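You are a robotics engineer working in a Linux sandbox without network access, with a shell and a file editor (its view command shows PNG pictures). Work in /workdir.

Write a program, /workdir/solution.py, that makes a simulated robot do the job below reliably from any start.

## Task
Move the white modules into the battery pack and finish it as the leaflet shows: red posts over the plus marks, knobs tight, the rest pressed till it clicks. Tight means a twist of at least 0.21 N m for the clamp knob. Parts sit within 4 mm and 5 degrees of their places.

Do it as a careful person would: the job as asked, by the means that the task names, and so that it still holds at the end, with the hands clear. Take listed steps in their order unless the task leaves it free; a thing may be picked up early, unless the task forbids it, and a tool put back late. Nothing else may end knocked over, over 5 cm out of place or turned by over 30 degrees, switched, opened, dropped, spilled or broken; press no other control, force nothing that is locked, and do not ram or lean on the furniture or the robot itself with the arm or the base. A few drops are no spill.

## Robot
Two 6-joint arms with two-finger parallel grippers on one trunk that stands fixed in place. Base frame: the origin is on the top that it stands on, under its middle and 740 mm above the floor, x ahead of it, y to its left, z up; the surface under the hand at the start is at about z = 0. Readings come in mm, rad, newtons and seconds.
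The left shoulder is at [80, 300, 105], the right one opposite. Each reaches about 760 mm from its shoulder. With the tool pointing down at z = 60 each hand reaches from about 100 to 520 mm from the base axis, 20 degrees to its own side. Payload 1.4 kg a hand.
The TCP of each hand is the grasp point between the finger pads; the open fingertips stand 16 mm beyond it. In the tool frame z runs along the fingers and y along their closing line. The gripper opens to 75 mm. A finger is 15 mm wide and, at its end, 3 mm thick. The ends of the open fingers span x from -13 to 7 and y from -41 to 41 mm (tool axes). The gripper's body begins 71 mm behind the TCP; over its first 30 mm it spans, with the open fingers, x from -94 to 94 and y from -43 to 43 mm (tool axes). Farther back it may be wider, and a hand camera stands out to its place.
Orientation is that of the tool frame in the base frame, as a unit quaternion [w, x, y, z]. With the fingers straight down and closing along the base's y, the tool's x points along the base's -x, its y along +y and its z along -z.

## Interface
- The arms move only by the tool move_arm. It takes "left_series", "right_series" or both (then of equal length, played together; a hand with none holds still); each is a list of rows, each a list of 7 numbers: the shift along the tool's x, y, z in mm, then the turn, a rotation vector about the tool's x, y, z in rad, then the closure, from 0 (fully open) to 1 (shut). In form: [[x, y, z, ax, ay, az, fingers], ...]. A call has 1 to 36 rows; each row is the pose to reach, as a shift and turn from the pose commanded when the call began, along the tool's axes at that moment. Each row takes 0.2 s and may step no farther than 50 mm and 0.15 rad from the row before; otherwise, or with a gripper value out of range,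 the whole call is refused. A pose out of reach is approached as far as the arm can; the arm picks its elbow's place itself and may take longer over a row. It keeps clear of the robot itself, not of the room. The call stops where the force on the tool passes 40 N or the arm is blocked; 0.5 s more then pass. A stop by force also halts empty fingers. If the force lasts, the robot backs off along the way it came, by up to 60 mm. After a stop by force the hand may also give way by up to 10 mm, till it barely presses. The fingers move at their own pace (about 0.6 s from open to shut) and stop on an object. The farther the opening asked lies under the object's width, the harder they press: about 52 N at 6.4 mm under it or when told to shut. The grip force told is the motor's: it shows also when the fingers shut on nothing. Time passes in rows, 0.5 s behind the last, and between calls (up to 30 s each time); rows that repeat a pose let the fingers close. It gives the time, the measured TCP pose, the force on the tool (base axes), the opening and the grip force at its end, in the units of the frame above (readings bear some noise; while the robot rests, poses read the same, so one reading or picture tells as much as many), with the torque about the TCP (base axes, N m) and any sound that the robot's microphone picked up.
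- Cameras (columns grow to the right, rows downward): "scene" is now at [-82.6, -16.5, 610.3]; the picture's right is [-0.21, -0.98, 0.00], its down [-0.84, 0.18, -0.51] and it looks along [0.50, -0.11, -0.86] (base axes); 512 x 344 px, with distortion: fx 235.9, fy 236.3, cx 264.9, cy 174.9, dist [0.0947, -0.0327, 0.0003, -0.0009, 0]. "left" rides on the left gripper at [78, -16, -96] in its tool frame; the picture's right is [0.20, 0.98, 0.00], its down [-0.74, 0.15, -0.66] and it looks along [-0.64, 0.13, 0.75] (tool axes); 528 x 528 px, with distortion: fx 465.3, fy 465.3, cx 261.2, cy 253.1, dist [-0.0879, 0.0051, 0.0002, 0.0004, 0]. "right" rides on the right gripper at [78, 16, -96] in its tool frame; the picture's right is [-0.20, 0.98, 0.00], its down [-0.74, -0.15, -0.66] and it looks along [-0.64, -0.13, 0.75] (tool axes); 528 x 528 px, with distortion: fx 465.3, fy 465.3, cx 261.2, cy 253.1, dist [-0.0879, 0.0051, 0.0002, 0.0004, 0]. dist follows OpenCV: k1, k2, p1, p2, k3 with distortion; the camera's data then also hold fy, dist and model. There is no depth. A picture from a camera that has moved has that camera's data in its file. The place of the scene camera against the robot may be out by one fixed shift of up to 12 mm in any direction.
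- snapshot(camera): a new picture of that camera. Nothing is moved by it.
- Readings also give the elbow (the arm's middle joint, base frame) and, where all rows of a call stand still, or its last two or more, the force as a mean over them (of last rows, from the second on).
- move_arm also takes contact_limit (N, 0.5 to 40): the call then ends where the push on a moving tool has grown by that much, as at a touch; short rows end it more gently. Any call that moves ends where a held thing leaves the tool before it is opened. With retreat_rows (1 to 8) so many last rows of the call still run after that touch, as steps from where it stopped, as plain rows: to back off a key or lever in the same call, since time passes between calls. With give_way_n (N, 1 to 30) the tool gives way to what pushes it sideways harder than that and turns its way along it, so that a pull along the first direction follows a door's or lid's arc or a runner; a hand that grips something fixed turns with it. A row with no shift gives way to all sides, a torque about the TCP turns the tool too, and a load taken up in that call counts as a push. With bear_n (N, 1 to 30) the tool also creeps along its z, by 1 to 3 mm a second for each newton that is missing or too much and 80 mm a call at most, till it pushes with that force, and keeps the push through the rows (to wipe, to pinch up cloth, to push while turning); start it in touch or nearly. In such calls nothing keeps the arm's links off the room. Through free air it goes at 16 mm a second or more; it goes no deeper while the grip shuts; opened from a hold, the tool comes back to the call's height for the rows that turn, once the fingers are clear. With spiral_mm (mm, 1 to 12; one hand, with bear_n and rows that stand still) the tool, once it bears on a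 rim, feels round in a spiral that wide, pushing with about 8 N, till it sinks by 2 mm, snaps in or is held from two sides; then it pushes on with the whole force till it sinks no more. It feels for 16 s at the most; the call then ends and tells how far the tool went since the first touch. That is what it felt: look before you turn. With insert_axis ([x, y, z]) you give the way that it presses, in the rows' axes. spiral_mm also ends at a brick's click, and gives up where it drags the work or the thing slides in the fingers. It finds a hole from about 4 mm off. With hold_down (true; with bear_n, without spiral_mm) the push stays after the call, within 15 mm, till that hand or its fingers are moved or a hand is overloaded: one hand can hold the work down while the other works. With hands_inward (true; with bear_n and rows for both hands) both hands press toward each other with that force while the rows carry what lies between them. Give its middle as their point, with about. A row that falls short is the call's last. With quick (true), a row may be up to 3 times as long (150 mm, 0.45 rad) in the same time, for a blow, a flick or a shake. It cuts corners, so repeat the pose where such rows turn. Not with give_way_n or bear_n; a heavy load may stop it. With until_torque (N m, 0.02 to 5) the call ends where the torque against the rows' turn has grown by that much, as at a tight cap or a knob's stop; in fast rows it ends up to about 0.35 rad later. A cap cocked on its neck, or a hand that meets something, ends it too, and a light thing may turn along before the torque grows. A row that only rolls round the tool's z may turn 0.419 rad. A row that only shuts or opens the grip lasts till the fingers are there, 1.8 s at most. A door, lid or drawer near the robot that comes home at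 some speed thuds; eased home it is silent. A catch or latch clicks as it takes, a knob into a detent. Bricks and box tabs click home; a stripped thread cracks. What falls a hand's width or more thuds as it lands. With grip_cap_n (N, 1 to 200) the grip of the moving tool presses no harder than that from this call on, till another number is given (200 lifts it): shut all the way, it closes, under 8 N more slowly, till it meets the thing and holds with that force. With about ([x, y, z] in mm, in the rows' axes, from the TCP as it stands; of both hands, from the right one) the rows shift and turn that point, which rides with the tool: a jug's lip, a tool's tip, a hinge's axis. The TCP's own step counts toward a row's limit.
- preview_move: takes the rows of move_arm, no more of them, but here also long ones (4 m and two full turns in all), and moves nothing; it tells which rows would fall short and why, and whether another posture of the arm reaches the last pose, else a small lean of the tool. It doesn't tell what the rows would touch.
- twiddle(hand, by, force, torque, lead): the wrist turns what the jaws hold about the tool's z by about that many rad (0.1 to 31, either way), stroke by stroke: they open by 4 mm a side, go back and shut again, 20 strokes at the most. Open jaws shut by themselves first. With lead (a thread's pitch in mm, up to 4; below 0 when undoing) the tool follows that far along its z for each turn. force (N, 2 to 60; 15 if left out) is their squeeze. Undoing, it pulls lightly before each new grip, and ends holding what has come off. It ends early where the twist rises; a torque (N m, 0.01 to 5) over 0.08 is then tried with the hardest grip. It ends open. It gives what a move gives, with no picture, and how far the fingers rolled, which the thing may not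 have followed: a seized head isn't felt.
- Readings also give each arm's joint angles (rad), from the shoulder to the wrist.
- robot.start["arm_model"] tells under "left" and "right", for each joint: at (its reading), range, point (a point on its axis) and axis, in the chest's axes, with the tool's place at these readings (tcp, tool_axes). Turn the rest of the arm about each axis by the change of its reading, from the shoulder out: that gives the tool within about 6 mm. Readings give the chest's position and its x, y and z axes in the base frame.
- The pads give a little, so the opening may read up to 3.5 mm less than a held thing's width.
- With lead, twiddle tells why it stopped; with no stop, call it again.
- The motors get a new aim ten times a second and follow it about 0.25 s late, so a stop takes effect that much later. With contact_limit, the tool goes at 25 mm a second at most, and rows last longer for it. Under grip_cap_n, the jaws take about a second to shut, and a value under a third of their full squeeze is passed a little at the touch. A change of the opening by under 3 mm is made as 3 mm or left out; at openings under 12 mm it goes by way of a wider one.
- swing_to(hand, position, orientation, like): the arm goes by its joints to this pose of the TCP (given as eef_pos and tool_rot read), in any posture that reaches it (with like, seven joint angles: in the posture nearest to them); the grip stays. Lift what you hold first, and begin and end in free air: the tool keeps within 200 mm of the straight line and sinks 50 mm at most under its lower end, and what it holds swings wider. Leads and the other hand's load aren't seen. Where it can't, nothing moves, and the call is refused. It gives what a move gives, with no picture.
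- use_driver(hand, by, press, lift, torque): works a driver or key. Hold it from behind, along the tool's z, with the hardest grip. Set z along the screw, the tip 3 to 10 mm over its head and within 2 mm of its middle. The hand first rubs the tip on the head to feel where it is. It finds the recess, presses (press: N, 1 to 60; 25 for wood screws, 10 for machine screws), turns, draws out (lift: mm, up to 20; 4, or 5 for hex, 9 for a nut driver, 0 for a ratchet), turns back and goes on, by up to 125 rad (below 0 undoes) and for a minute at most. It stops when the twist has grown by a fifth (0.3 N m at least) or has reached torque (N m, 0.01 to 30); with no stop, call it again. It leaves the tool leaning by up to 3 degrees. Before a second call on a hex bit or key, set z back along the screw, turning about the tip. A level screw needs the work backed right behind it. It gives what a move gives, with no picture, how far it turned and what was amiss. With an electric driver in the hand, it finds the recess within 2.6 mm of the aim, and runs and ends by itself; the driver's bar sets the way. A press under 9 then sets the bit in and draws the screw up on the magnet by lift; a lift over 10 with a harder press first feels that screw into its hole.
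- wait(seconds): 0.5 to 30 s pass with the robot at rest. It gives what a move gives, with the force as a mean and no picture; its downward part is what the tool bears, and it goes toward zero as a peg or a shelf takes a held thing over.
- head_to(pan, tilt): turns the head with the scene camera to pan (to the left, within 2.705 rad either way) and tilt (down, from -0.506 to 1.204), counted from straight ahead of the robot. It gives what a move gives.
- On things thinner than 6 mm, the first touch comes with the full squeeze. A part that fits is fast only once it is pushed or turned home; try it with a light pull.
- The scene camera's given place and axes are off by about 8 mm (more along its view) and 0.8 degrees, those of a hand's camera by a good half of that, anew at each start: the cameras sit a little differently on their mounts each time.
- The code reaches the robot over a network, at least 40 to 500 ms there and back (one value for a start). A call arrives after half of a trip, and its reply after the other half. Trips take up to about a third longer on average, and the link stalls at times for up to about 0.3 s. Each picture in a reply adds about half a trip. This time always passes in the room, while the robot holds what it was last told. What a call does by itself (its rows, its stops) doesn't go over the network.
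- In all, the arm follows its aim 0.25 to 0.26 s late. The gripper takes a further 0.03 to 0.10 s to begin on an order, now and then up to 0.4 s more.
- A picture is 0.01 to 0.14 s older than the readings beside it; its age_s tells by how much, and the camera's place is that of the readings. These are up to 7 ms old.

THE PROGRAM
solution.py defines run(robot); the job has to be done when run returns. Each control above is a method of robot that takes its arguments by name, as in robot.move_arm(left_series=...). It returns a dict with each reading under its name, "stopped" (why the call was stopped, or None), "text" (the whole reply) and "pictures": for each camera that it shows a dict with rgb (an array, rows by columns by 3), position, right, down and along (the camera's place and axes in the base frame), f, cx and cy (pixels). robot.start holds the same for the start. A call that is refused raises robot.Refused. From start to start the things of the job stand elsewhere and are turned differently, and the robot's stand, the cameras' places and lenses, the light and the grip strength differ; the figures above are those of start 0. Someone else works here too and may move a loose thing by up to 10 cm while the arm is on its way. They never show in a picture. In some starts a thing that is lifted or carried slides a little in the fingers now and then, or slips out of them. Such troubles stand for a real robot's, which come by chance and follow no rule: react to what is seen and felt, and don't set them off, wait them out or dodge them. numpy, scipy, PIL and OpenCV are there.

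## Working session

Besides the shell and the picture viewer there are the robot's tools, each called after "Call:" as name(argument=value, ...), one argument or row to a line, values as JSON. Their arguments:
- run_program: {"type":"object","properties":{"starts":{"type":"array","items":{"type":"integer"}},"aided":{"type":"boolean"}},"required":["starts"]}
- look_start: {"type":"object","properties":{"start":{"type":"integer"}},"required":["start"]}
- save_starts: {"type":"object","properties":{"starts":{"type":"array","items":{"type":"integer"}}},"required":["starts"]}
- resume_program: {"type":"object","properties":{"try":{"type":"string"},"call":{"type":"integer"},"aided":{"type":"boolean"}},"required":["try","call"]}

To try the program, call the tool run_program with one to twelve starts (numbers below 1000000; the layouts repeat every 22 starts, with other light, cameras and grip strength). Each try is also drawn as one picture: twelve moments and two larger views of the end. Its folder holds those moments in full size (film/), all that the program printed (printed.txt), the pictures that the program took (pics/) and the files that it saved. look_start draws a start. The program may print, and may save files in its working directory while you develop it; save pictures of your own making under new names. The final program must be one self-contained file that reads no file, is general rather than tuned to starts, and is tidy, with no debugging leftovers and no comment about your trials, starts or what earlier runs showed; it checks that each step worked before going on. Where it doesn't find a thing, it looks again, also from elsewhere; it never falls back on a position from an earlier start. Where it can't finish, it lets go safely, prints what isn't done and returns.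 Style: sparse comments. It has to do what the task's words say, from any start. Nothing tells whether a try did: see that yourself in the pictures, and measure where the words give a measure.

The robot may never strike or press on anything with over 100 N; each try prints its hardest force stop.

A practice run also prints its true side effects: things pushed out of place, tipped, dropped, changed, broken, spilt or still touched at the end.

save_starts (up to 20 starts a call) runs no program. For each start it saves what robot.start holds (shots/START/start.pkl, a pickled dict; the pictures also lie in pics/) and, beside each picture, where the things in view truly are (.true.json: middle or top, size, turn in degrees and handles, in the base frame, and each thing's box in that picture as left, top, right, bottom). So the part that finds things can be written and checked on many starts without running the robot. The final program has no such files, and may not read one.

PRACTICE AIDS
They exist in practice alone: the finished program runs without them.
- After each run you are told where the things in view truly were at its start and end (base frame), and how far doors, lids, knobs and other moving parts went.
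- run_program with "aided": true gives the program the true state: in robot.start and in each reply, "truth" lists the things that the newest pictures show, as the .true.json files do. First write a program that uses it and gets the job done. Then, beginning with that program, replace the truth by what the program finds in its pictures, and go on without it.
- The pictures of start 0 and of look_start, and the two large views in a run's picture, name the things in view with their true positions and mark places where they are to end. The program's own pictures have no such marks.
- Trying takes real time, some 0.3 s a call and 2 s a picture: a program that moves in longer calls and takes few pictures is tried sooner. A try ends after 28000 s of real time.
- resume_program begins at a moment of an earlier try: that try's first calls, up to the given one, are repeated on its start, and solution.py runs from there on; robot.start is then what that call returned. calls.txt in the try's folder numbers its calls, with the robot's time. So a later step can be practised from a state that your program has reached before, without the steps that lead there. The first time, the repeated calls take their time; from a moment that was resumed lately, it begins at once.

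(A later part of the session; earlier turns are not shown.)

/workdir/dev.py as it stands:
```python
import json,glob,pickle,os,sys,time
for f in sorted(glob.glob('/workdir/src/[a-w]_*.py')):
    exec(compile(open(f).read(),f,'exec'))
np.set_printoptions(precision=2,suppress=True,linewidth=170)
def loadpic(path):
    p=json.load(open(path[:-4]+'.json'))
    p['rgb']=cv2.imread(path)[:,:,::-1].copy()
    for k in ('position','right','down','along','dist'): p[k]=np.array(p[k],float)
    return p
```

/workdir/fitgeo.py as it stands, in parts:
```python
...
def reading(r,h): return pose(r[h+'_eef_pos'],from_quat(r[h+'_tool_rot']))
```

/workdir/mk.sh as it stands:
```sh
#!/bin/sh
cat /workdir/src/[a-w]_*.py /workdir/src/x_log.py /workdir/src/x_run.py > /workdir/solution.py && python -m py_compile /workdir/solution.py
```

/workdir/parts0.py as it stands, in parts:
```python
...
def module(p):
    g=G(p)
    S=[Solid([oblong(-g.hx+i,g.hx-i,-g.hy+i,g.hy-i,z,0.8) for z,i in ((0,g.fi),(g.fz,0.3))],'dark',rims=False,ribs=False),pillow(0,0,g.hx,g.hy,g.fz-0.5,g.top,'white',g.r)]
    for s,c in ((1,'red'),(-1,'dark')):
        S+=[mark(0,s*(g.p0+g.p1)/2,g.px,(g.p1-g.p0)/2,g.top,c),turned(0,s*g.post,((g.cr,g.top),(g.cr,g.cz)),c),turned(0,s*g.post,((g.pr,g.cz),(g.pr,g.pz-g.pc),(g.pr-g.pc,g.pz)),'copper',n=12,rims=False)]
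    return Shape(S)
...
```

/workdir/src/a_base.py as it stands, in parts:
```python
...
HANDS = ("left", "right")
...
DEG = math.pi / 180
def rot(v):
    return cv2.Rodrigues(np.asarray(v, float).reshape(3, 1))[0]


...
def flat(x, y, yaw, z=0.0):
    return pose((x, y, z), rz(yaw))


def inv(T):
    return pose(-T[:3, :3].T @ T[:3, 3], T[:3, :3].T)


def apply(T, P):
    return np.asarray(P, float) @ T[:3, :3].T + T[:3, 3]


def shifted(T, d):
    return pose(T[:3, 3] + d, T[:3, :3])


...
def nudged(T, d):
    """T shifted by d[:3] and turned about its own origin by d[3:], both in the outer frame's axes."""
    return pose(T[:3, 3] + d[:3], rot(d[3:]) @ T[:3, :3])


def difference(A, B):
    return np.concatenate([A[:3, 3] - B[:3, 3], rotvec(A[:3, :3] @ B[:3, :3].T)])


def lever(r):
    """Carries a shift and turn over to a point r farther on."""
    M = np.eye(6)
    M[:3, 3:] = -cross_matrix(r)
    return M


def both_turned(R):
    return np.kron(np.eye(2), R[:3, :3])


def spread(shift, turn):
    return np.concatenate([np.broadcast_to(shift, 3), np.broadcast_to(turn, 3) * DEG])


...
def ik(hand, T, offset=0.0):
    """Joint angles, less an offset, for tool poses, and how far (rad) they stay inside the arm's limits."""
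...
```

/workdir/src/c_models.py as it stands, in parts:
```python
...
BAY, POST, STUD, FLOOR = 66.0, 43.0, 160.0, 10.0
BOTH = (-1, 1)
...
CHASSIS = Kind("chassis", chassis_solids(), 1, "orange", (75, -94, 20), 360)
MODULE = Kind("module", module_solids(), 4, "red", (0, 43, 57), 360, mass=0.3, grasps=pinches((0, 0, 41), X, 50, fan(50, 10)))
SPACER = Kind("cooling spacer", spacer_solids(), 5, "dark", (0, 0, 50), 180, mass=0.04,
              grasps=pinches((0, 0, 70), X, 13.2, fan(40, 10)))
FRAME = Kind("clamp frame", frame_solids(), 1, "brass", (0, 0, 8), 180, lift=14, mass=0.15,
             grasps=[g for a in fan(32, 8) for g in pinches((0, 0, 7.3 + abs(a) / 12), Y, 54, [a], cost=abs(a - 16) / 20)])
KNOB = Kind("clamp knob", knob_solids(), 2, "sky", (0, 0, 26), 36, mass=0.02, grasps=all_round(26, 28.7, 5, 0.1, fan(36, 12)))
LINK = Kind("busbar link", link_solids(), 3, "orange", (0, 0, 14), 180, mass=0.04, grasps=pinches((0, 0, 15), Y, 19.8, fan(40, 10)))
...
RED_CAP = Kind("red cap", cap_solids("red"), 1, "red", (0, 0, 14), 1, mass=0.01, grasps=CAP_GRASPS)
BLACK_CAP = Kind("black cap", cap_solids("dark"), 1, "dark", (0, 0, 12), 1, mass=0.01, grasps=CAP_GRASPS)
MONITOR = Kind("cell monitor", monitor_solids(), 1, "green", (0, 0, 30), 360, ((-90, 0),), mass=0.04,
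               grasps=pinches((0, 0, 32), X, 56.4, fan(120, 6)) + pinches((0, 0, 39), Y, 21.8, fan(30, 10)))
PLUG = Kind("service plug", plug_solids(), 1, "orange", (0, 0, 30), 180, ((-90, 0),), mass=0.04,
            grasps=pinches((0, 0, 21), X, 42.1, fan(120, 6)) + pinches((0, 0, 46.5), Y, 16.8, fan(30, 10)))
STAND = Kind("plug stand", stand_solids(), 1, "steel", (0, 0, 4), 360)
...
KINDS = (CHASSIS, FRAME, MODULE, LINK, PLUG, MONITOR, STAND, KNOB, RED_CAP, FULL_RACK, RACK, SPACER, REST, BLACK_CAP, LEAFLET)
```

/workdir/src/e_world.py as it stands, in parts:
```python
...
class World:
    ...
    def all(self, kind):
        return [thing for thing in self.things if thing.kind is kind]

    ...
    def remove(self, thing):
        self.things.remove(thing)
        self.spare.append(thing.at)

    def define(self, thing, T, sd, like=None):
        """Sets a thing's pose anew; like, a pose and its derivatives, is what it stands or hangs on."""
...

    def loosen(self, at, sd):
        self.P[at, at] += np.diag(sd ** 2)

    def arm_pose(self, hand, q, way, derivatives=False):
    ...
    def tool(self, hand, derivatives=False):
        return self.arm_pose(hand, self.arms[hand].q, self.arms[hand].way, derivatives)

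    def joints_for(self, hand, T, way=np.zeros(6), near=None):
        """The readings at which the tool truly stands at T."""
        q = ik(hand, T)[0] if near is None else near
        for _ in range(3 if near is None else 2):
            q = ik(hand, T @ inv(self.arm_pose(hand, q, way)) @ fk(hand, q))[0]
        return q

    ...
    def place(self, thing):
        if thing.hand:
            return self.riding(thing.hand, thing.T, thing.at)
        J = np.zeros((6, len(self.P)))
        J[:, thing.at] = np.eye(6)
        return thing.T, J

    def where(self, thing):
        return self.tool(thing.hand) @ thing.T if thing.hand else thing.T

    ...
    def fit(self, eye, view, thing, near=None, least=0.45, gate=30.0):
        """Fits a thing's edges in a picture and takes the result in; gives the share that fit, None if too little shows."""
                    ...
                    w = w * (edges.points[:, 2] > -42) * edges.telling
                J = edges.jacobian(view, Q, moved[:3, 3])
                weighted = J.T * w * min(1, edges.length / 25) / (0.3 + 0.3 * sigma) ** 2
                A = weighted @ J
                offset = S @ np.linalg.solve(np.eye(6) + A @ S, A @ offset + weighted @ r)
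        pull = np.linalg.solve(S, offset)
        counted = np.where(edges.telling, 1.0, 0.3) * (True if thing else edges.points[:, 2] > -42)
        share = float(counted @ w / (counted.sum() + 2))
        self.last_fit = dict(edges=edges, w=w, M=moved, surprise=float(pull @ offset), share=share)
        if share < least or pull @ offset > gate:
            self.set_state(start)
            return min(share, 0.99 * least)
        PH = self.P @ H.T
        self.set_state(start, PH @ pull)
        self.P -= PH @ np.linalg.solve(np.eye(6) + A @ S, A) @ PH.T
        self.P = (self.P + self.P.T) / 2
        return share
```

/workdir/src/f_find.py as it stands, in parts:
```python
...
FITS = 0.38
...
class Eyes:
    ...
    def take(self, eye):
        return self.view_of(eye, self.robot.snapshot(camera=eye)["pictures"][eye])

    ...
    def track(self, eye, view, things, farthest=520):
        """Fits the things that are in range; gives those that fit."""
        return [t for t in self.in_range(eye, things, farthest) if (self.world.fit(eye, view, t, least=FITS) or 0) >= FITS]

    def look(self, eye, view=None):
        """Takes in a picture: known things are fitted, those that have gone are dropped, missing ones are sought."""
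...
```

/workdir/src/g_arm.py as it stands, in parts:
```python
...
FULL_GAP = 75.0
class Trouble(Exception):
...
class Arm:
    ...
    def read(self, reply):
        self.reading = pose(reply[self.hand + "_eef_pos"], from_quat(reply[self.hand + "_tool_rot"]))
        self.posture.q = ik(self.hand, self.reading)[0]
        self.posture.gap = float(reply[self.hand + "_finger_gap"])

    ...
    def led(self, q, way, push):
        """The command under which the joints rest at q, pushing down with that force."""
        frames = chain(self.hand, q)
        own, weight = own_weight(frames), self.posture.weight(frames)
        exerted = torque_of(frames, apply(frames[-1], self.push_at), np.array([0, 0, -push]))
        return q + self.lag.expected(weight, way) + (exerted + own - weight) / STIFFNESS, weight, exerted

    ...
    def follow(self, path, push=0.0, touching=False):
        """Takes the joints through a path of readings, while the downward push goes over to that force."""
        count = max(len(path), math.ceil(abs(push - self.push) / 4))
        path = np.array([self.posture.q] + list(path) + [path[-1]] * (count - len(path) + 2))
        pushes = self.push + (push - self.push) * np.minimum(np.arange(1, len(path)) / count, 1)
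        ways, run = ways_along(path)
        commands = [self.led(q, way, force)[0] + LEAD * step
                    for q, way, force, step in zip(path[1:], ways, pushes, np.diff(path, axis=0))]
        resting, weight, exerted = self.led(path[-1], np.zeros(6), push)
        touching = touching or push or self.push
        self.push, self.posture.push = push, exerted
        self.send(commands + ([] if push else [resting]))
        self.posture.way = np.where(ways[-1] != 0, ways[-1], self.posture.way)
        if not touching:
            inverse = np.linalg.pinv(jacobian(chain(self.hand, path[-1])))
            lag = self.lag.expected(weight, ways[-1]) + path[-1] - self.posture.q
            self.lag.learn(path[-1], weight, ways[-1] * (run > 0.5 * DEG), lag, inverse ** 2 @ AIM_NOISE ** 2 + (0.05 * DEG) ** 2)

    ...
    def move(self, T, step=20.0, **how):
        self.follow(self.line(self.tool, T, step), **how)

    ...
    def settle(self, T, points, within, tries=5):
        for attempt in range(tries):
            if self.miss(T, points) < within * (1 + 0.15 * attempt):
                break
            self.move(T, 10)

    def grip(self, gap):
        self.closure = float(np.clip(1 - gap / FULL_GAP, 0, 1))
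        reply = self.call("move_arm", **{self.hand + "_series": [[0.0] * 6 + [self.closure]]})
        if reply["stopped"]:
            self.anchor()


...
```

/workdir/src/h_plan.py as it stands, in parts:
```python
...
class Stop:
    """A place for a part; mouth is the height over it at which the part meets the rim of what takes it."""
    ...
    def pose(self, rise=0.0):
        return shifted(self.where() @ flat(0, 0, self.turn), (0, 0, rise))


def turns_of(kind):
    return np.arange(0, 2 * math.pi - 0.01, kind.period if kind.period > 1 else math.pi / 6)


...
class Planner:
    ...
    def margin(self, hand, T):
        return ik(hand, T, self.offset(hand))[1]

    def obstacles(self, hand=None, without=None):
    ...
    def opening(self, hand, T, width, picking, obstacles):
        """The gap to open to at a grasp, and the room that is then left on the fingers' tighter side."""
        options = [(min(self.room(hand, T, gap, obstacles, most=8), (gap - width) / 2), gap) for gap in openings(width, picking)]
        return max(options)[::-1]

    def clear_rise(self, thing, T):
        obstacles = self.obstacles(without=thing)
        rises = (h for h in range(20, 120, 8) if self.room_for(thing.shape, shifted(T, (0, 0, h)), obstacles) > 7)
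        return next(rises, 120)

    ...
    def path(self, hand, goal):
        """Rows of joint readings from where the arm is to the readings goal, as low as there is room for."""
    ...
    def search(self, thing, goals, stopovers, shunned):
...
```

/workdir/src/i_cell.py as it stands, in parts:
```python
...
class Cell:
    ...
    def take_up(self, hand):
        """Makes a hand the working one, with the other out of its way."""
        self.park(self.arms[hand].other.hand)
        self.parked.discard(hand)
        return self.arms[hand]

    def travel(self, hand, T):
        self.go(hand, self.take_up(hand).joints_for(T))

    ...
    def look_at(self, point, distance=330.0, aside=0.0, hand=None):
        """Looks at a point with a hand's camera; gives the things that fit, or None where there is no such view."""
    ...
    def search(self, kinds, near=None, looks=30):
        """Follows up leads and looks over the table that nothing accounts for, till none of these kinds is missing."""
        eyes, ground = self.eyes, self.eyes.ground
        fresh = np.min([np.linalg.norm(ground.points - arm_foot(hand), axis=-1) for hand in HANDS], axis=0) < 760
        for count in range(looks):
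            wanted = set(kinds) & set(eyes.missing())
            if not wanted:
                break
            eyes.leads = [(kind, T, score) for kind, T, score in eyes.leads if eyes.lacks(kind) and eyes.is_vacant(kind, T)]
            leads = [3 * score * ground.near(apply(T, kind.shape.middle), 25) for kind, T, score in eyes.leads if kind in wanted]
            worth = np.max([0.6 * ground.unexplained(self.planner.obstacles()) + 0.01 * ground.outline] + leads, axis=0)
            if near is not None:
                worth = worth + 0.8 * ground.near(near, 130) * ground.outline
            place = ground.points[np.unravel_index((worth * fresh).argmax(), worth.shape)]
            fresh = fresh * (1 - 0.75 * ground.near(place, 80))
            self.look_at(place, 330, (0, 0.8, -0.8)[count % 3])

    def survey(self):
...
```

```bash
cd /workdir; python - <<'E'
p='src/e_world.py';s=open(p).read()
s=s.replace("""    def loosen(self, at, sd):
        self.P[at, at] += np.diag(sd ** 2)
""","""    def loosen(self, at, sd, arm=np.zeros(3)):
        self.P[at, at] += lever(arm) @ np.diag(sd ** 2) @ lever(arm).T

    def attach(self, thing, hand, grasp):
        \"\"\"Hands a thing over to the fingers, which centre it and square it up as they shut.\"\"\"
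        (T, JT), (W, JW) = self.tool(hand, True), self.place(thing)
        kept = np.array([1, 0, 1, 0, 1, 0])
        off = kept * difference(inv(T) @ W @ grasp.T, np.eye(4))
        J = kept[:, None] * (both_turned(T).T @ (lever(T[:3, 3] - W[:3, 3]) @ JW - JT))
        thing.hand, thing.width, self.arms[hand].held = hand, grasp.width, thing
        self.define(thing, nudged(np.eye(4), off) @ inv(grasp.T), np.zeros(6), (np.eye(4), J))
        self.loosen(thing.at, spread((0.6, 0.4, 0.6), (0.7, 1.5, 0.7)), thing.T[:3, 3])

    def detach(self, thing, T, sd, like):
        self.arms[thing.hand].held = thing.hand = None
        self.define(thing, T, sd, like)
""")
s=s.replace("self.arms[thing.hand].held = thing.hand = None","self.arms[thing.hand].held, thing.hand = None, None")
open(p,'w').write(s)
E
cat > src/j_job.py <<'E'


# The job: the leaflet's steps, and the picking and seating of each part.

SLIDE, SLIP = spread((0.3, 0.1, 0.3), (0.2, 0.6, 0.2)), spread((4, 0.5, 4), (1, 8, 1))
SEATED = spread((0.4, 0.4, 0.3), (0.3, 0.3, 0.3))
FINGERTIPS = np.array([(0, -20, 10), (0, 20, 10)])


class Seat:
    def __init__(self, kind, x, y, z, mouth, force, yaw=0.0):
        self.kind, self.local, self.mouth, self.force = kind, flat(x, y, yaw, z), mouth, force
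        self.thing = None


def leaflet_steps():
    return [[Seat(MODULE, (k - 1.5) * BAY, 0, FLOOR, 18, 24, k * math.pi) for k in range(4)],
            [Seat(SPACER, k * BAY, 0, FLOOR, 57, 24) for k in range(-2, 3)],
            [Seat(FRAME, 0, 0, 67, 17, 24)],
            [Seat(KNOB, s * STUD, 0, 75, 9, 4) for s in BOTH],
            [Seat(LINK, k * BAY, POST if k else -POST, 69.5, 12.5, 24) for k in range(-1, 2)],
            [Seat(RED_CAP, 1.5 * BAY, -POST, 69.5, 12.5, 24)],
            [Seat(BLACK_CAP, -1.5 * BAY, -POST, 69.5, 12.5, 24)],
            [Seat(MONITOR, -75, -94, 11.9, 9.3, 24)],
            [Seat(PLUG, 75, -94, 11.8, 9.4, 24)]]


def key_points(kind):
    """Points on a part's foot that have to meet their places."""
    reach = {FRAME: (STUD, 0), LINK: (BAY / 2, 0), MODULE: (25, 58), SPACER: (0, 47), MONITOR: (20, 0), PLUG: (15, 0)}.get(kind, (0, 0))
    return np.array([(s * reach[0], s * reach[1], 0) for s in BOTH])


class Job(Cell):
    def __init__(self, robot):
        super().__init__(robot)
        self.steps, self.shunned = leaflet_steps(), []

    @property
    def chassis(self):
        return self.world.all(CHASSIS)[0]

    @property
    def held(self):
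        return next((thing for thing in self.world.things if thing.hand), None)

    def seat_pose(self, seat):
        T = self.chassis.T @ seat.local
        if seat.kind in (LINK, RED_CAP, BLACK_CAP):
            posts = np.array([apply(inv(T) @ module.T, (0, s * POST, 59.5)) for module in self.world.all(MODULE) for s in BOTH])
            posts = posts[np.linalg.norm(posts, axis=1) < 45]
            slope = (posts[-1, 1] - posts[0, 1]) / (posts[-1, 0] - posts[0, 0]) if len(posts) > 1 else 0.0
            T = T @ flat(*posts.mean(0)[:2], slope)
        return T

    def route(self, thing, seats):
        kind = thing.kind
        goals = [Stop(functools.partial(self.seat_pose, seat), turn, seat.mouth, self.chassis, seat)
                 for seat in seats for turn in turns_of(kind)]
        sockets = [Stop(lambda s=stand: s.T @ pose((44 if kind is PLUG else -44, 0, 6.7)), turn, 9.3, stand)
                   for stand in self.world.all(STAND) for turn in (0, math.pi) if kind in (MONITOR, PLUG)]
        return self.planner.route(thing, goals, sockets, [(hand, grasp) for who, hand, grasp in self.shunned if who is thing])

    def backed_off(self, hand, T, rise):
        """A pose that much higher, backed along the tool as far as the arm's reach allows."""
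        back = -T[:3, 2] / max(-T[2, 2], 0.7)
        options = [shifted(T, rise * (s * back + (1 - s) * Z)) for s in (1, 0.5, 0, 1.5)]
        return max(options, key=lambda option: min(self.planner.margin(hand, option), 0.12))

    def see_target(self, hand, thing, sd):
        self.world.loosen(thing.at, sd)
        if thing not in self.eyes.look(hand):
            if thing in self.world.things:
                self.world.remove(thing)
            self.lost_at = thing.T[:3, 3]
            raise Trouble(f"the {thing} is not where it was")

    def see_load(self, thing, others=()):
        """Fits the held thing, which may have slid, and the things that it is to meet."""
        hand, world = thing.hand, self.world
        view = self.eyes.take(hand)
        for doubt, gate in ((SLIDE, 14), (SLIP, 30)):
            world.loosen(thing.at, doubt, thing.T[:3, 3])
            was = thing.T #dbg
            if (world.fit(hand, view, thing, least=FITS, gate=gate) or 0) >= FITS:
                dbg('load', '%.2f %.1f' % (world.last_fit['share'], world.last_fit['surprise']), mmdeg(difference(thing.T, was))) #dbg
                got = self.eyes.track(hand, view, others)
                dbg('  with', got) #dbg
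                return
        raise Trouble(f"the {thing} does not show in the hand")

    def pick(self, thing, hand, grasp):
        arm, world = self.take_up(hand), self.world
        self.shunned.append((thing, hand, grasp))
        gap = self.planner.opening(hand, thing.T @ grasp.T, grasp.width, True, self.planner.obstacles(without=thing))[0]
        dbg('pick', thing, hand, 'lean %.0f gap %.0f' % (math.acos(-(thing.T @ grasp.T)[2, 2]) / DEG, gap), thing.T[:3, 3]) #dbg
        top = apply(thing.T, thing.shape.hull)[:, 2].max()
        depth = top - apply(thing.T @ grasp.T, (0, 0, 16))[2]
        arm.closure = 1 - gap / FULL_GAP
        self.travel(hand, self.backed_off(hand, thing.T @ grasp.T, depth + 35))
        self.see_target(hand, thing, spread((2, 2, 0), (0, 0, 2)))
        above = self.backed_off(hand, thing.T @ grasp.T, depth + 6)
        arm.move(above)
        self.see_target(hand, thing, spread((0.5, 0.5, 0), (0, 0, 0.5)))
        above = self.backed_off(hand, thing.T @ grasp.T, depth + 6)
        arm.settle(above, FINGERTIPS, 0.3 * (gap - grasp.width), 3)
        arm.move(thing.T @ grasp.T, 10)
        self.eyes.track(hand, self.eyes.take(hand), [thing])
        arm.settle(thing.T @ grasp.T, FINGERTIPS, 1.3, 3)
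        dbg('at grasp', mmdeg(difference(inv(thing.T @ grasp.T) @ arm.tool, np.eye(4)))) #dbg
        rise = self.planner.clear_rise(thing, thing.T)
        arm.grip(0)
        dbg('gap', arm.posture.gap, grasp.width) #dbg
        if abs(arm.posture.gap - grasp.width + 1.5) > 4:
            raise Trouble(f"the {thing} was missed")
        world.attach(thing, hand, grasp)
        arm.move(shifted(arm.tool, (0, 0, rise)), 10, touching=True)
        self.see_load(thing)
        self.shunned.pop()

    def height_over(self, thing, stop):
        return apply(inv(stop.pose()) @ self.world.where(thing), key_points(thing.kind))[:, 2]

    def put(self, thing, stop):
        hand, world, seat = thing.hand, self.world, stop.final
        arm = self.take_up(hand)
        beside = [t for t in world.things if t is stop.base or seat and t.kind.mass and not t.loose]

        def tool_at(rise):
            return stop.pose(rise) @ inv(thing.T)

        def off(): #dbg
            return mmdeg(difference(inv(stop.pose()) @ world.where(thing), np.eye(4))) #dbg
        dbg('put', thing, seat and seat.local[:3, 3], 'lean %.0f' % (math.acos(-tool_at(0)[2, 2]) / DEG), stop.pose()[:3, 3]) #dbg
        self.travel(hand, tool_at(self.planner.clear_rise(thing, stop.pose()) + 8))
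        self.see_load(thing, beside)
        arm.push_at = apply(thing.T, thing.shape.middle)
        for attempt in range(5):
            arm.move(tool_at(stop.mouth + 5), 10)
            self.see_load(thing, beside)
            if stop.base:
                arm.settle(tool_at(stop.mouth + 3), apply(thing.T, key_points(thing.kind)), 0.7)
            dbg('over', off()) #dbg
            arm.move(tool_at(0), 6, push=3)
            dbg('down', off(), arm.sounds) #dbg
            if not stop.base or self.height_over(thing, stop).max() < min(stop.mouth - 3, 8):
                break
        else:
            raise Trouble(f"the {thing} does not go in")
        if seat and seat.kind is not KNOB:
            for force in range(6, seat.force + 1, 3):
                arm.follow([arm.joints_for(tool_at(0))], push=force)
                dbg('press', force, off(), arm.sounds, self.robot.calls[-1][2][hand + '_contact_force']) #dbg
                if arm.sounds:
                    break
            arm.sounds.clear()
        self.let_go(thing, stop)

    def let_go(self, thing, stop):
        hand, world, seat = thing.hand, self.world, stop.final
        arm = self.arms[hand]
        gap = self.planner.opening(hand, arm.tool, thing.width, False, self.planner.obstacles())[0]
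        if seat:
            world.detach(thing, stop.pose(), SEATED, world.place(stop.base))
            seat.thing, thing.loose = thing, False
        else:
            world.detach(thing, stop.pose(), spread((2, 2, 0.3), (0.5, 0.5, 2)), world.place(thing))
        arm.follow([arm.posture.q], touching=True)
        arm.grip(gap)
        top = apply(thing.T, thing.shape.hull)[:, 2].max()
        arm.move(self.backed_off(hand, arm.tool, top - apply(arm.tool, (0, 0, 16))[2] + 25), 10)
        fitted = self.eyes.look(hand)
        dbg('after', thing in fitted, mmdeg(difference(inv(stop.pose()) @ thing.T, np.eye(4)))) #dbg

    def advance(self, seats):
        thing = self.held
        if thing:
            route = self.route(thing, seats)
            if route is None:
                raise Trouble(f"no way was found for the {thing}")
            return self.put(thing, route[3])
        self.search(KINDS)
        routes = [(self.route(thing, seats), thing) for thing in self.world.all(seats[0].kind) if thing.loose]
        routes = [(route, thing) for route, thing in routes if route]
        if not routes:
            raise Trouble(f"no {seats[0].kind.name} is within reach")
        (cost, hand, grasp, _), thing = min(routes, key=lambda option: option[0][0])
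        dbg('costs', [round(r[0], 1) for r, t in routes]) #dbg
        self.pick(thing, hand, grasp)

    def work(self):
        if not self.world.things:
            self.survey()
        for seats in self.steps:
            while any(seat.thing is None for seat in seats):
                checkpoint(self) #dbg
                self.advance([seat for seat in seats if seat.thing is None])
E
cat > src/x_log.py <<'E'
import os, sys, time, pickle, traceback, json
np.set_printoptions(precision=1,suppress=True,linewidth=170)
CFG=json.load(open('/workdir/cfg.json')) if os.path.exists('/workdir/cfg.json') else {}
class Log:
    def __init__(s,robot):
        s.robot=robot; s.calls=[]; s.start=robot.start; s.Refused=robot.Refused; s.base=0
    def __getattr__(s,name):
        if name.startswith('__'): raise AttributeError(name)
        def f(**kw):
            r=getattr(s.robot,name)(**kw)
            s.calls.append((name,kw,{k:v for k,v in r.items() if k!='pictures'},None))
            if r.get('stopped'): dbg('STOPPED',r['stopped'])
            odd=[k for k in r if k not in KNOWN and 'joints allow' not in k and 'mean force' not in k]
            if odd: dbg('KEYS',{k:r[k] for k in odd})
            return r
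        return f
    def save(s): pickle.dump(({},s.calls),open('log.pkl','wb'))
    @property
    def n(s): return s.base+len(s.calls)
KNOWN=['stopped','text','t','chest position','chest axes','head pan, tilt','pictures']+[h+'_'+k for h in HANDS for k in ('eef_pos','tool_rot','contact_force','torque','finger_gap','grasp_force','joint angles','elbow')]
LOG=[None];OUT=[]
def mmdeg(d): return '[%.1f %.1f %.1f | %.1f %.1f %.1f]'%(*d[:3],*(d[3:]/DEG))
def dbg(*a):
    if LOG[0] is None: return print(*a)
    with open('dbg.txt','a') as f: print(LOG[0].n,*a,file=f)
def shared():
    d={}
    for k in KINDS:
        d['k'+k.name]=k;d['s'+k.name]=k.shape
        for i,g in enumerate(k.grasps): d['g%d%s'%(i,k.name)]=g
    for n in ('Job','World','Arm','Eyes','Planner','Ground','Thing','Posture','Lag','Seat','Grasp','Edges'): d['c'+n]=globals()[n]
    return d
def dump(job,path):
    ids={id(v):k for k,v in shared().items()};ids[id(job.robot)]='robot'
    class P(pickle.Pickler):
        def persistent_id(s,o): return ids.get(id(o))
    P(open(path,'wb')).dump(job)
def load(path,robot):
    d=shared();d['robot']=robot
    class U(pickle.Unpickler):
        def persistent_load(s,k): return d.get(k)
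    return U(open(path,'rb')).load()
class Enough(BaseException): pass
def checkpoint(job):
    if LOG[0] is None: return
    dump(job,'ck_%d.pkl'%LOG[0].n); dbg('--- checkpoint')
    if sum(s.thing is not None for st in job.steps for s in st)>=CFG.get('parts',99): raise Enough()
E
cat > src/x_run.py <<'E'
def run(robot):
    robot=LOG[0]=Log(robot);t0=time.time()
    try:
        if robot.start['t']>0:
            job=load('/workdir/runs/%s/ck_%d.pkl'%tuple(CFG['from']),robot);robot.base=CFG['from'][1]
            fresh=Job(robot)
            for k,v in vars(fresh).items(): job.__dict__.setdefault(k,v)
            for a,b in zip(sum(job.steps,[]),sum(fresh.steps,[])): a.__dict__.update({k:v for k,v in vars(b).items() if k!='thing'})
        else: job=Job(robot)
        job.work()
    except Enough: pass
    except Exception: dbg(traceback.format_exc()); print(traceback.format_exc().splitlines()[-1])
    print(robot.n,'calls %.0fs'%(time.time()-t0))
    dump(job,'ck_end.pkl')
    robot.save()
E
echo '{"parts":2}' > cfg.json; ./mk.sh
```

```text
(no output)
```

Call:
run_program(
  starts=[17],
)

```text
start 17: the program ran to its end; ended at 591 s after 185 calls; force stops 0; side effects: none; picture: runs/012_start17/film.png
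truly, at the start (base frame, mm): pack chassis middle [310.0, 48.0, 42.0], turned -92.0 degrees; pack module middle [274.0, 302.0, 36.0], turned 87.0 degrees; pack module middle [301.0, 390.0, 36.0], turned -80.0 degrees; pack module middle [472.0, 293.0, 36.0], turned -100.0 degrees; pack module middle [514.0, 414.0, 36.0], turned -3.0 degrees; cooling spacer middle [481.0, -185.0, 47.0], turned -89.0 degrees; cooling spacer middle [482.0, -229.0, 47.0], turned -89.0 degrees; cooling spacer middle [482.0, -273.0, 47.0], turned -89.0 degrees; cooling spacer middle [483.0, -317.0, 47.0], turned -89.0 degrees; cooling spacer middle [483.0, -361.0, 47.0], turned -89.0 degrees; clamp frame middle [507.0, 34.0, 18.0], turned -94.0 degrees; clamp knob middle [275.0, -199.0, 15.0], turned -110.0 degrees; clamp knob middle [159.0, -442.0, 15.0], turned 91.0 degrees; busbar link middle [137.0, -49.0, 9.0], turned -60.0 degrees; busbar link middle [92.0, -154.0, 9.0], turned 55.0 degrees; busbar link middle [603.0, -277.0, 9.0], turned -21.0 degrees
truly, at the end (base frame, mm): pack chassis middle [310.0, 48.0, 42.0], turned -92.0 degrees; pack module middle [274.0, 302.0, 36.0], turned 87.0 degrees; pack module middle [336.0, 147.0, 46.0], turned -92.0 degrees; pack module middle [333.0, 15.0, 46.0], turned -92.0 degrees; pack module middle [514.0, 414.0, 36.0], turned -3.0 degrees; cooling spacer middle [481.0, -185.0, 47.0], turned -89.0 degrees; cooling spacer middle [482.0, -229.0, 47.0], turned -89.0 degrees; cooling spacer middle [482.0, -273.0, 47.0], turned -89.0 degrees; cooling spacer middle [483.0, -317.0, 47.0], turned -89.0 degrees; cooling spacer middle [483.0, -361.0, 47.0], turned -89.0 degrees; clamp frame middle [507.0, 34.0, 18.0], turned -94.0 degrees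; clamp knob middle [275.0, -199.0, 15.0], turned -110.0 degrees; busbar link middle [137.0, -49.0, 9.0], turned -60.0 degrees; busbar link middle [92.0, -154.0, 9.0], turned 55.0 degrees; busbar link middle [603.0, -277.0, 9.0], turned -21.0 degrees; terminal cap middle [359.0, -275.0, 11.0], turned -110.0 degrees
185 calls 367s
```

```bash
cd /workdir; cat $(ls -d runs/* | tail -1)/dbg.txt
```

```text
6 KEYS {'taken': ''}
8 KEYS {'taken': ''}
10 KEYS {'taken': ''}
12 KEYS {'taken': ''}
14 KEYS {'taken': ''}
16 KEYS {'taken': ''}
19 KEYS {'taken': ''}
21 KEYS {'taken': ''}
23 KEYS {'taken': ''}
25 KEYS {'taken': ''}
28 KEYS {'taken': ''}
31 KEYS {'taken': ''}
34 KEYS {'taken': ''}
36 KEYS {'taken': ''}
39 KEYS {'taken': ''}
42 KEYS {'taken': ''}
45 KEYS {'taken': ''}
47 KEYS {'taken': ''}
50 KEYS {'taken': ''}
53 KEYS {'taken': ''}
56 KEYS {'taken': ''}
58 KEYS {'taken': ''}
62 KEYS {'taken': ''}
65 KEYS {'taken': ''}
68 KEYS {'taken': ''}
70 KEYS {'taken': ''}
73 KEYS {'taken': ''}
76 KEYS {'taken': ''}
78 KEYS {'taken': ''}
81 KEYS {'taken': ''}
84 KEYS {'taken': ''}
86 KEYS {'taken': ''}
89 KEYS {'taken': ''}
89 --- checkpoint
92 KEYS {'taken': ''}
95 KEYS {'taken': ''}
98 KEYS {'taken': ''}
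102 KEYS {'taken': ''}
106 KEYS {'taken': ''}
108 KEYS {'taken': ''}
111 KEYS {'taken': ''}
114 KEYS {'taken': ''}
116 KEYS {'taken': ''}
120 KEYS {'taken': ''}
123 KEYS {'taken': ''}
125 KEYS {'taken': ''}
125 costs [0.1, 0.8, 0.1, 0.0]
126 pick module left lean 0 gap 70 [305.5 389.2  -0.1]
128 KEYS {'taken': ''}
130 KEYS {'taken': ''}
132 KEYS {'taken': ''}
132 at grasp [0.8 0.1 0.7 | -0.0 0.2 0.1]
133 gap 49.8 50
135 KEYS {'taken': ''}
135 load 0.71 0.5 [-0.1 -0.1 0.1 | 0.3 0.0 -0.0]
135   with []
135 --- checkpoint
135 put module [-99.   0.  10.] lean 0 [340.2 145.2   9.9]
137 KEYS {'taken': ''}
137 load 0.71 0.0 [-0.1 0.0 -0.0 | 0.0 -0.1 0.0]
137   with [chassis]
139 KEYS {'taken': ''}
139 load 0.67 0.0 [0.0 0.0 -0.0 | 0.0 0.0 0.0]
139   with [chassis]
143 over [-0.3 -0.1 19.7 | -0.1 0.2 -0.1]
144 down [1.5 -0.1 0.1 | -0.5 0.0 0.0] []
145 press 6 [-0.7 0.6 1.3 | 0.4 -0.2 0.1] [] [5.7, -4.1, 2.7]
146 press 9 [0.7 -0.3 -0.2 | -0.1 -0.1 -0.1] [] [-4.3, 2.4, 4.0]
147 press 12 [-0.5 0.6 0.1 | 0.2 -0.1 0.1] [] [1.5, -2.4, 3.1]
148 press 15 [1.3 -0.5 -0.6 | -0.1 -0.1 -0.0] [] [-3.8, 2.7, 10.6]
149 press 18 [-0.3 0.1 -0.2 | 0.1 -0.1 -0.0] [] [1.0, -1.1, 6.6]
150 press 21 [0.6 -0.9 -0.9 | -0.2 -0.0 -0.0] [] [-5.5, 3.7, 14.3]
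151 press 24 [-0.5 -0.3 -0.2 | -0.1 -0.1 0.1] [] [0.1, -0.6, 11.8]
155 KEYS {'taken': ''}
155 after True [-0.3 -0.1 0.1 | 0.2 -0.1 -0.1]
155 --- checkpoint
155 costs [0.1, 0.8, 0.4]
155 pick module left lean 10 gap 70 [476.1 291.2   0.1]
157 KEYS {'taken': ''}
159 KEYS {'taken': ''}
161 KEYS {'taken': ''}
161 at grasp [1.2 0.4 0.1 | -0.1 0.1 0.0]
162 gap 49.8 50
164 KEYS {'taken': ''}
164 load 0.65 1.7 [-0.7 -0.1 0.4 | 0.2 -0.1 -0.1]
164   with []
164 --- checkpoint
164 put module [33.  0. 10.] lean 10 [335.3  13.2  10.1]
166 KEYS {'taken': ''}
166 load 0.65 0.1 [0.0 -0.0 -0.0 | 0.1 0.0 0.0]
166   with [chassis]
168 KEYS {'taken': ''}
168 load 0.64 0.0 [0.0 0.0 0.0 | -0.0 0.0 0.0]
168   with [chassis]
173 over [-0.3 -1.6 17.6 | -0.5 0.4 -0.2]
174 down [0.8 0.2 1.0 | 0.3 -0.1 -0.0] []
175 press 6 [0.6 -0.7 0.2 | -0.2 -0.1 -0.1] [] [-6.2, 4.9, 0.6]
176 press 9 [0.7 0.1 0.8 | 0.2 -0.1 -0.1] [] [4.2, -4.5, 3.7]
177 press 12 [0.3 -0.8 -0.5 | -0.2 -0.0 -0.1] [] [-3.0, 2.8, 8.0]
178 press 15 [-0.0 0.2 0.1 | 0.1 0.1 -0.0] [] [-1.2, 0.0, 8.8]
179 press 18 [1.5 -1.1 0.0 | -0.1 -0.2 -0.2] [] [0.9, 0.5, 11.8]
180 press 21 [-0.1 0.1 -0.1 | 0.0 0.0 -0.0] [] [-2.2, -0.1, 13.9]
181 press 24 [0.7 -0.7 -0.3 | 0.0 0.0 -0.2] [] [1.0, -0.1, 18.8]
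185 KEYS {'taken': ''}
185 after True [-0.2 0.2 0.1 | 0.1 -0.2 -0.0]
185 --- checkpoint
```

```bash
cd /workdir; sed -i "s/^KNOWN=\['stopped',/KNOWN=['taken','stopped',/" src/x_log.py; cat > t21.py <<'E'
exec(open('fitgeo.py').read())
st,calls=pickle.load(open(sys.argv[1]+'/log.pkl','rb'))
a,b=int(sys.argv[2]),int(sys.argv[3])
s0=pickle.load(open('shots/17/start.pkl','rb'))
cmd={h:reading(s0,h) for h in HANDS};prev=s0
np.set_printoptions(precision=2,suppress=True,linewidth=200,formatter={'float':lambda v:'%6.2f'%v})
for i,(n,kw,r,_) in enumerate(calls,1):
    if n=='move_arm':
        h=[h for h in HANDS if h+'_series' in kw][0]
        rows=kw[h+'_series'];P=[cmd[h]@pose(x[:3],rot(x[3:6])) for x in rows];cmd[h]=P[-1]
        if a<=i<=b and len(P)>2:
            q0,q1=ik(h,reading(prev,h))[0],ik(h,reading(r,h))[0]
            qc=ik(h,P[-1])[0];ql=ik(h,P[-2])[0]
            print(i,'%2d'%len(rows),'moved',(q1-q0)/DEG,'lead',(ql-qc)/DEG,'rest-q',(qc-q1)/DEG)
    prev=r
print(calls[150][2]['text'][-300:])
E
python t21.py runs/012_start17 120 185
```

```text
Traceback (most recent call last):
  File "/workdir/t21.py", line 12, in <module>
    q0,q1=ik(h,reading(prev,h))[0],ik(h,reading(r,h))[0]
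               ~~~~~~~^^^^^^^^
  File "<string>", line 83, in reading
KeyError: 'left_eef_pos'
```

```bash
cd /workdir; sed -i "s/^    prev=r/    prev=r if 'left_eef_pos' in r else prev/" t21.py; python t21.py runs/012_start17 120 185
```

```text
121 28 moved [ 86.22 -61.55  26.29 -12.79 -12.83 -43.12] lead [  0.43  -0.47   1.07  -1.52  -1.16  -0.61] rest-q [  0.39  -0.27   0.10  -0.36   0.84   0.24]
122 28 moved [ 98.02  59.72 -17.05 -18.55  -1.54  -1.40] lead [  0.46   1.80  -1.04  -1.22  -0.85  -0.67] rest-q [ -0.02   0.23  -0.88   0.18   1.35  -0.04]
124 26 moved [-97.04 -56.33  56.48  30.33  -6.28 -68.33] lead [ -0.44  -0.92   1.06   1.09  -0.82  -0.68] rest-q [ -0.05  -0.15   0.16  -0.12  -0.25   0.07]
126 20 moved [ -1.08  -3.51 -39.83 -11.66   7.29  70.00] lead [ -0.47  -0.79  -1.10  -1.30   0.93   0.67] rest-q [  0.34   0.31  -0.02   0.02   0.23  -0.21]
127 21 moved [-58.23  33.19  20.29   7.64   1.89  10.35] lead [ -0.45   1.17   1.09   1.17   1.12   0.57] rest-q [ -0.11  -0.25   0.07  -0.05  -1.40   0.13]
129  6 moved [ -0.33   0.38   5.83  -5.83  -1.28   0.11] lead [ -0.46   1.15   1.10  -1.13  -1.06   0.59] rest-q [  0.10  -0.27   0.05  -0.35  -0.24   0.08]
131 10 moved [ -0.07   2.17   7.76 -10.07  -0.08  -0.08] lead [ -0.44   1.16   1.10  -1.27  -1.11  -0.59] rest-q [  0.07  -0.37  -0.10  -0.05  -0.18   0.12]
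134  6 moved [  0.05  -0.62  -2.78   3.87  -0.00   0.05] lead [  0.00  -1.23  -1.11   1.25   0.00   0.00] rest-q [ -0.05  -1.25  -1.08   1.44  -0.25   0.01]
136 24 moved [-44.05  11.36 -20.67   9.29   1.14 -32.33] lead [ -0.43   1.46   1.11  -1.25   1.14  -0.58] rest-q [  0.19  -1.49  -0.78   1.20  -0.20   0.28]
138  6 moved [  0.32  -0.03   2.49  -2.38  -0.47   0.08] lead [  0.39  -1.41   1.07  -1.15  -1.06   0.55] rest-q [  0.12  -1.35  -0.51   0.87   0.33   0.34]
140  6 moved [  0.12   0.03   0.51  -0.73   0.16   0.01] lead [  0.00  -1.51   1.07  -1.16   1.03   0.60] rest-q [  0.03  -1.42  -0.61   1.07   0.33   0.33]
141  6 moved [ -0.15   0.03  -0.09   0.10  -0.10  -0.04] lead [  0.00  -1.56  -1.07   1.14   1.05   0.62] rest-q [  0.18  -1.51  -0.53   1.00   0.43   0.40]
142  6 moved [  0.09  -0.08   0.08  -0.05   0.10   0.21] lead [  0.41  -1.61   0.00   1.15   1.08   0.64] rest-q [  0.09  -1.49  -0.64   1.06   0.36   0.22]
143  6 moved [ -0.03  -0.12  -0.05   0.06  -0.05   0.08] lead [  0.00  -1.64  -1.07   1.17   1.09   0.00] rest-q [  0.13  -1.41  -0.59   1.01   0.41   0.14]
144  7 moved [ -0.11   1.17   3.01  -3.92   0.25  -0.21] lead [  0.00   0.00   0.00   0.00   0.00   0.00] rest-q [  0.20   0.45   1.70  -1.62   0.97  -0.32]
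145  3 moved [  0.27  -1.09   1.07  -0.90  -0.16   0.15] lead [  0.00   0.00   0.00   0.00   0.00   0.00] rest-q [  0.34  -1.13   1.07  -1.57  -1.40   0.82]
146  3 moved [ -0.27   0.62  -0.44   0.28   0.08  -0.04] lead [  0.00   0.00   0.00   0.00   0.00   0.00] rest-q [ -0.21   2.22  -0.23  -0.34  -0.69   0.20]
147  3 moved [  0.17  -0.24   0.20  -0.27  -0.14   0.05] lead [  0.00   0.00   0.00   0.00   0.00   0.00] rest-q [ -0.04  -0.21   1.02  -2.09  -1.99   0.15]
148  3 moved [ -0.26   0.26  -0.13   0.08   0.10  -0.15] lead [  0.00   0.00   0.00   0.00   0.00   0.00] rest-q [ -0.19   3.51   0.49  -1.82  -1.31  -0.35]
149  3 moved [  0.31  -0.22   0.17  -0.15  -0.10   0.19] lead [  0.00   0.00   0.00   0.00   0.00   0.00] rest-q [  0.33   1.06   0.73  -2.50  -2.64   0.75]
150  3 moved [ -0.25   0.27  -0.13   0.12  -0.01  -0.14] lead [  0.00   0.00   0.00   0.00   0.00   0.00] rest-q [ -0.17   4.77   1.27  -3.44  -2.96  -0.40]
151  3 moved [  0.28  -0.11  -0.04   0.04  -0.05   0.05] lead [  0.00   0.00   0.00   0.00   0.00   0.00] rest-q [  0.30   2.20   1.72  -4.31  -3.22   0.19]
152  9 moved [ -0.02  -0.10  -0.02   0.14   0.25   0.10] lead [  0.00   0.00   0.00   0.00   0.00   0.00] rest-q [  0.09  -0.49  -0.09  -0.02  -0.25   0.11]
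154 13 moved [  0.05  -1.42 -13.21  14.22   0.07   0.16] lead [  0.41  -1.53  -1.06   1.19   0.00   0.64] rest-q [  0.12  -0.28   0.30  -0.19  -0.07   0.15]
156 12 moved [ 24.41  11.13 -15.99  -4.45   1.00  32.58] lead [  0.43   1.72  -1.04  -1.23   1.10   0.62] rest-q [  0.04  -0.37  -0.31  -0.11   0.09  -0.08]
158  6 moved [ -0.27   0.65   5.81  -6.59  -0.04  -0.50] lead [ -0.43   1.74   1.07  -1.25  -1.13  -0.57] rest-q [  0.12  -0.32  -0.53   0.14   0.00   0.07]
160 10 moved [ -0.17   2.42   5.87  -8.40  -0.01  -0.06] lead [ -0.41   1.79   1.04  -1.24  -0.00  -0.58] rest-q [  0.04  -0.46  -0.20   0.01   0.02   0.02]
163  6 moved [ -0.01  -0.08  -3.87   4.88   0.04  -0.01] lead [  0.00  -1.93  -1.06   1.24   0.00   0.00] rest-q [  0.06  -1.58  -0.72  -0.43  -0.06   0.07]
165 26 moved [-43.10  -4.44   0.66   6.11  -7.53 -51.01] lead [ -0.42   1.83   1.06  -1.22  -1.14  -0.59] rest-q [  0.01  -2.00  -0.46  -0.09   0.15   0.22]
167  6 moved [ -0.09  -0.04   2.80  -2.85  -0.07   0.26] lead [  0.00  -1.75   1.09  -1.26  -1.14   0.56] rest-q [  0.11  -1.83  -0.58  -0.06   0.11   0.07]
169  6 moved [  0.07   0.03   0.22  -0.17   0.08   0.06] lead [  0.43  -1.86   1.09  -1.27   0.00  -0.56] rest-q [  0.07  -2.06  -0.28  -0.46  -0.01  -0.13]
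170  6 moved [  0.10  -0.04   0.34  -0.31  -0.17  -0.23] lead [  0.44  -1.92   1.11  -1.31  -1.15  -0.59] rest-q [  0.04  -2.10  -0.60  -0.21   0.16   0.10]
171  6 moved [ -0.01  -0.04  -0.01  -0.04   0.09   0.10] lead [  0.00  -1.98   0.00  -1.33   0.00  -0.00] rest-q [  0.06  -2.12  -0.59  -0.20   0.07   0.00]
172  6 moved [  0.07  -0.01  -0.01   0.02   0.00  -0.05] lead [  0.00  -2.02   0.00  -1.34  -1.15  -0.59] rest-q [ -0.01  -2.16  -0.59  -0.23   0.07   0.05]
173  6 moved [ -0.14  -0.10   0.08  -0.14   0.01   0.10] lead [  0.00  -2.06  -0.00  -1.35  -1.16   0.00] rest-q [  0.13  -2.11  -0.66  -0.11   0.06  -0.05]
174  7 moved [ -0.07  -0.27   4.22  -4.83  -0.22  -0.24] lead [  0.00   0.00   0.00   0.00   0.00   0.00] rest-q [  0.15  -2.79   0.95  -1.32  -1.06  -0.45]
175  3 moved [  0.08   0.34  -0.24   0.31   0.23   0.04] lead [  0.00   0.00   0.00   0.00   0.00   0.00] rest-q [  0.52   1.90  -0.49   0.96   0.85   0.68]
176  3 moved [ -0.07  -0.18   0.14  -0.21  -0.24  -0.04] lead [  0.00   0.00   0.00   0.00   0.00   0.00] rest-q [  0.14  -1.27   2.09  -1.66  -1.45   0.08]
177  3 moved [  0.06   0.20   0.05   0.07   0.15   0.04] lead [  0.00   0.00   0.00   0.00   0.00   0.00] rest-q [  0.52   3.53   1.46   0.86   0.59   0.03]
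178  3 moved [ -0.01   0.02  -0.11  -0.00  -0.24   0.01] lead [  0.00   0.00   0.00   0.00   0.00   0.00] rest-q [  0.09   2.27   2.09  -0.62  -1.71   0.01]
179  3 moved [ -0.08   0.04  -0.01  -0.02   0.32   0.02] lead [  0.00   0.00   0.00   0.00   0.00   0.00] rest-q [  0.17   3.05   2.62  -0.73   0.16  -0.01]
180  3 moved [  0.13   0.02   0.03   0.01  -0.24   0.03] lead [  0.00   0.00   0.00   0.00   0.00   0.00] rest-q [  0.48   3.86   3.11  -0.87  -2.12  -0.06]
181  3 moved [ -0.15   0.02   0.06  -0.07  -0.01  -0.03] lead [  0.00   0.00   0.00   0.00   0.00   0.00] rest-q [  0.18   4.67   3.57  -0.94  -1.09  -0.04]
182  9 moved [  0.08  -0.34   0.06  -0.11   0.26  -0.02] lead [  0.00   0.00   0.00   0.00   0.00   0.00] rest-q [ -0.04  -0.51  -0.11  -0.04  -0.30   0.08]
184 13 moved [ -0.84  -2.74 -11.64  13.57   0.01  -0.91] lead [ -0.44  -1.88  -1.09   1.36  -1.16  -0.59] rest-q [ -0.01  -0.03   0.45  -0.56  -0.14   0.07]
_joint angles: [-1.353, -0.456, 0.0, 1.349, 1.199, 1.571, 0.003]
right_elbow: [39.1, -206.1, 341.9]
left joints allow a turn about the tool's z of: [2.443, -1.745]
chest position: [-0.0, -0.0, 105.1]
chest axes: [[1.0, 0.0, 0.0001], [0.0, 1.0, 0.0], [-0.0001, 0.0, 1.0]]
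head pan, tilt: [-0.602, 1.0]
```

```bash
cd /workdir; python - <<'E'
p='src/x_log.py';s=open(p).read()
s=s.replace("""            r=getattr(s.robot,name)(**kw)
""","""            t0=time.time()
            r=getattr(s.robot,name)(**kw)
            SPENT[name]=SPENT.get(name,0)+time.time()-t0
""").replace("LOG=[None];OUT=[]","LOG=[None];SPENT={};LAGS=[]")
s=s.replace("def save(s): pickle.dump(({},s.calls),open('log.pkl','wb'))","def save(s): pickle.dump(({},s.calls),open('log.pkl','wb'));pickle.dump(LAGS,open('lags.pkl','wb'))")
open(p,'w').write(s)
p='src/x_run.py';s=open(p).read()
s=s.replace("print(robot.n,'calls %.0fs'%(time.time()-t0))","print(robot.n,'calls %.0fs'%(time.time()-t0),{k:int(v) for k,v in SPENT.items()})")
open(p,'w').write(s)
p='src/g_arm.py';s=open(p).read()
s=s.replace("""        if not touching:
""","""        if not touching:
            LAGS.append((self.hand, self.posture.held and (self.posture.held.kind.name, apply(self.posture.held.T, self.posture.held.shape.middle)), path[-1], self.posture.q, ways[-1], run, self.led(path[-1], ways[-1], 0)[0], len(path))) #dbg
""")
open(p,'w').write(s)
p='src/j_job.py';s=open(p).read()
s=s.replace("""        if seat and seat.kind is not KNOB:
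            for force in range(6, seat.force + 1, 3):
                arm.follow([arm.joints_for(tool_at(0))], push=force)
""","""        if seat and seat.kind is not KNOB:
            for force in range(8, seat.force + 1, 4):
                arm.follow([arm.joints_for(shifted(arm.tool, (0, 0, -2)))], push=force)
""")
s=s.replace("FLOOR, 18, 24, k * math.pi)","FLOOR, 18, 8, k * math.pi)")
open(p,'w').write(s)
p='src/c_models.py';s=open(p).read()
s=s.replace('360, mass=0.3,','360, mass=0.42,')
open(p,'w').write(s)
p='src/i_cell.py';s=open(p).read()
s=s.replace("""            self.look_at(place, 330, (0, 0.8, -0.8)[count % 3])""","""            got = self.look_at(place, 330, (0, 0.8, -0.8)[count % 3]) #dbg
            dbg('search', [k.name for k in wanted], place, 'no view' if got is None else len(got)) #dbg""")
open(p,'w').write(s)
E
sed -i 's/^np.set_printoptions(precision=2,suppress=True,linewidth=170)/exec(open("\/workdir\/src\/x_log.py").read());np.set_printoptions(precision=2,suppress=True,linewidth=170)/' dev.py
echo '{"parts":10,"from":["012_start17",185]}' > cfg.json; ./mk.sh
```

```text
(no output)
```

Call:
resume_program(
  try="runs/012_start17",
  call=185,
)

```text
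start 17: the program ran to its end; ended at 695 s after 45 calls; force stops 0; side effects: none; picture: runs/013_start17/film.png
truly, at the start (base frame, mm): pack chassis middle [310.0, 48.0, 42.0], turned -92.0 degrees; pack module middle [274.0, 302.0, 36.0], turned 87.0 degrees; pack module middle [301.0, 390.0, 36.0], turned -80.0 degrees; pack module middle [472.0, 293.0, 36.0], turned -100.0 degrees; pack module middle [514.0, 414.0, 36.0], turned -3.0 degrees; cooling spacer middle [481.0, -185.0, 47.0], turned -89.0 degrees; cooling spacer middle [482.0, -229.0, 47.0], turned -89.0 degrees; cooling spacer middle [482.0, -273.0, 47.0], turned -89.0 degrees; cooling spacer middle [483.0, -317.0, 47.0], turned -89.0 degrees; cooling spacer middle [483.0, -361.0, 47.0], turned -89.0 degrees; clamp frame middle [507.0, 34.0, 18.0], turned -94.0 degrees; clamp knob middle [275.0, -199.0, 15.0], turned -110.0 degrees; clamp knob middle [159.0, -442.0, 15.0], turned 91.0 degrees; busbar link middle [137.0, -49.0, 9.0], turned -60.0 degrees; busbar link middle [92.0, -154.0, 9.0], turned 55.0 degrees; busbar link middle [603.0, -277.0, 9.0], turned -21.0 degrees
truly, at the end (base frame, mm): pack chassis middle [310.0, 48.0, 42.0], turned -92.0 degrees; pack module middle [335.0, 81.0, 46.0], turned 88.0 degrees; pack module middle [336.0, 147.0, 46.0], turned -92.0 degrees; pack module middle [333.0, 15.0, 46.0], turned -92.0 degrees; pack module middle [127.0, 103.0, 36.0], turned -90.0 degrees; cooling spacer middle [483.0, -361.0, 47.0], turned -89.0 degrees; clamp knob middle [275.0, -199.0, 15.0], turned -110.0 degrees; clamp knob middle [159.0, -442.0, 15.0], turned 91.0 degrees; busbar link middle [137.0, -49.0, 9.0], turned -60.0 degrees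; busbar link middle [92.0, -154.0, 9.0], turned 55.0 degrees; busbar link middle [603.0, -277.0, 9.0], turned -21.0 degrees; terminal cap middle [402.0, -375.0, 11.0], turned -72.0 degrees; cell monitor middle [144.0, 406.0, 11.0], turned -31.0 degrees
Refused: it found no way there; nothing moved
229 calls 65s {'move_arm': 49, 'snapshot': 11}
```

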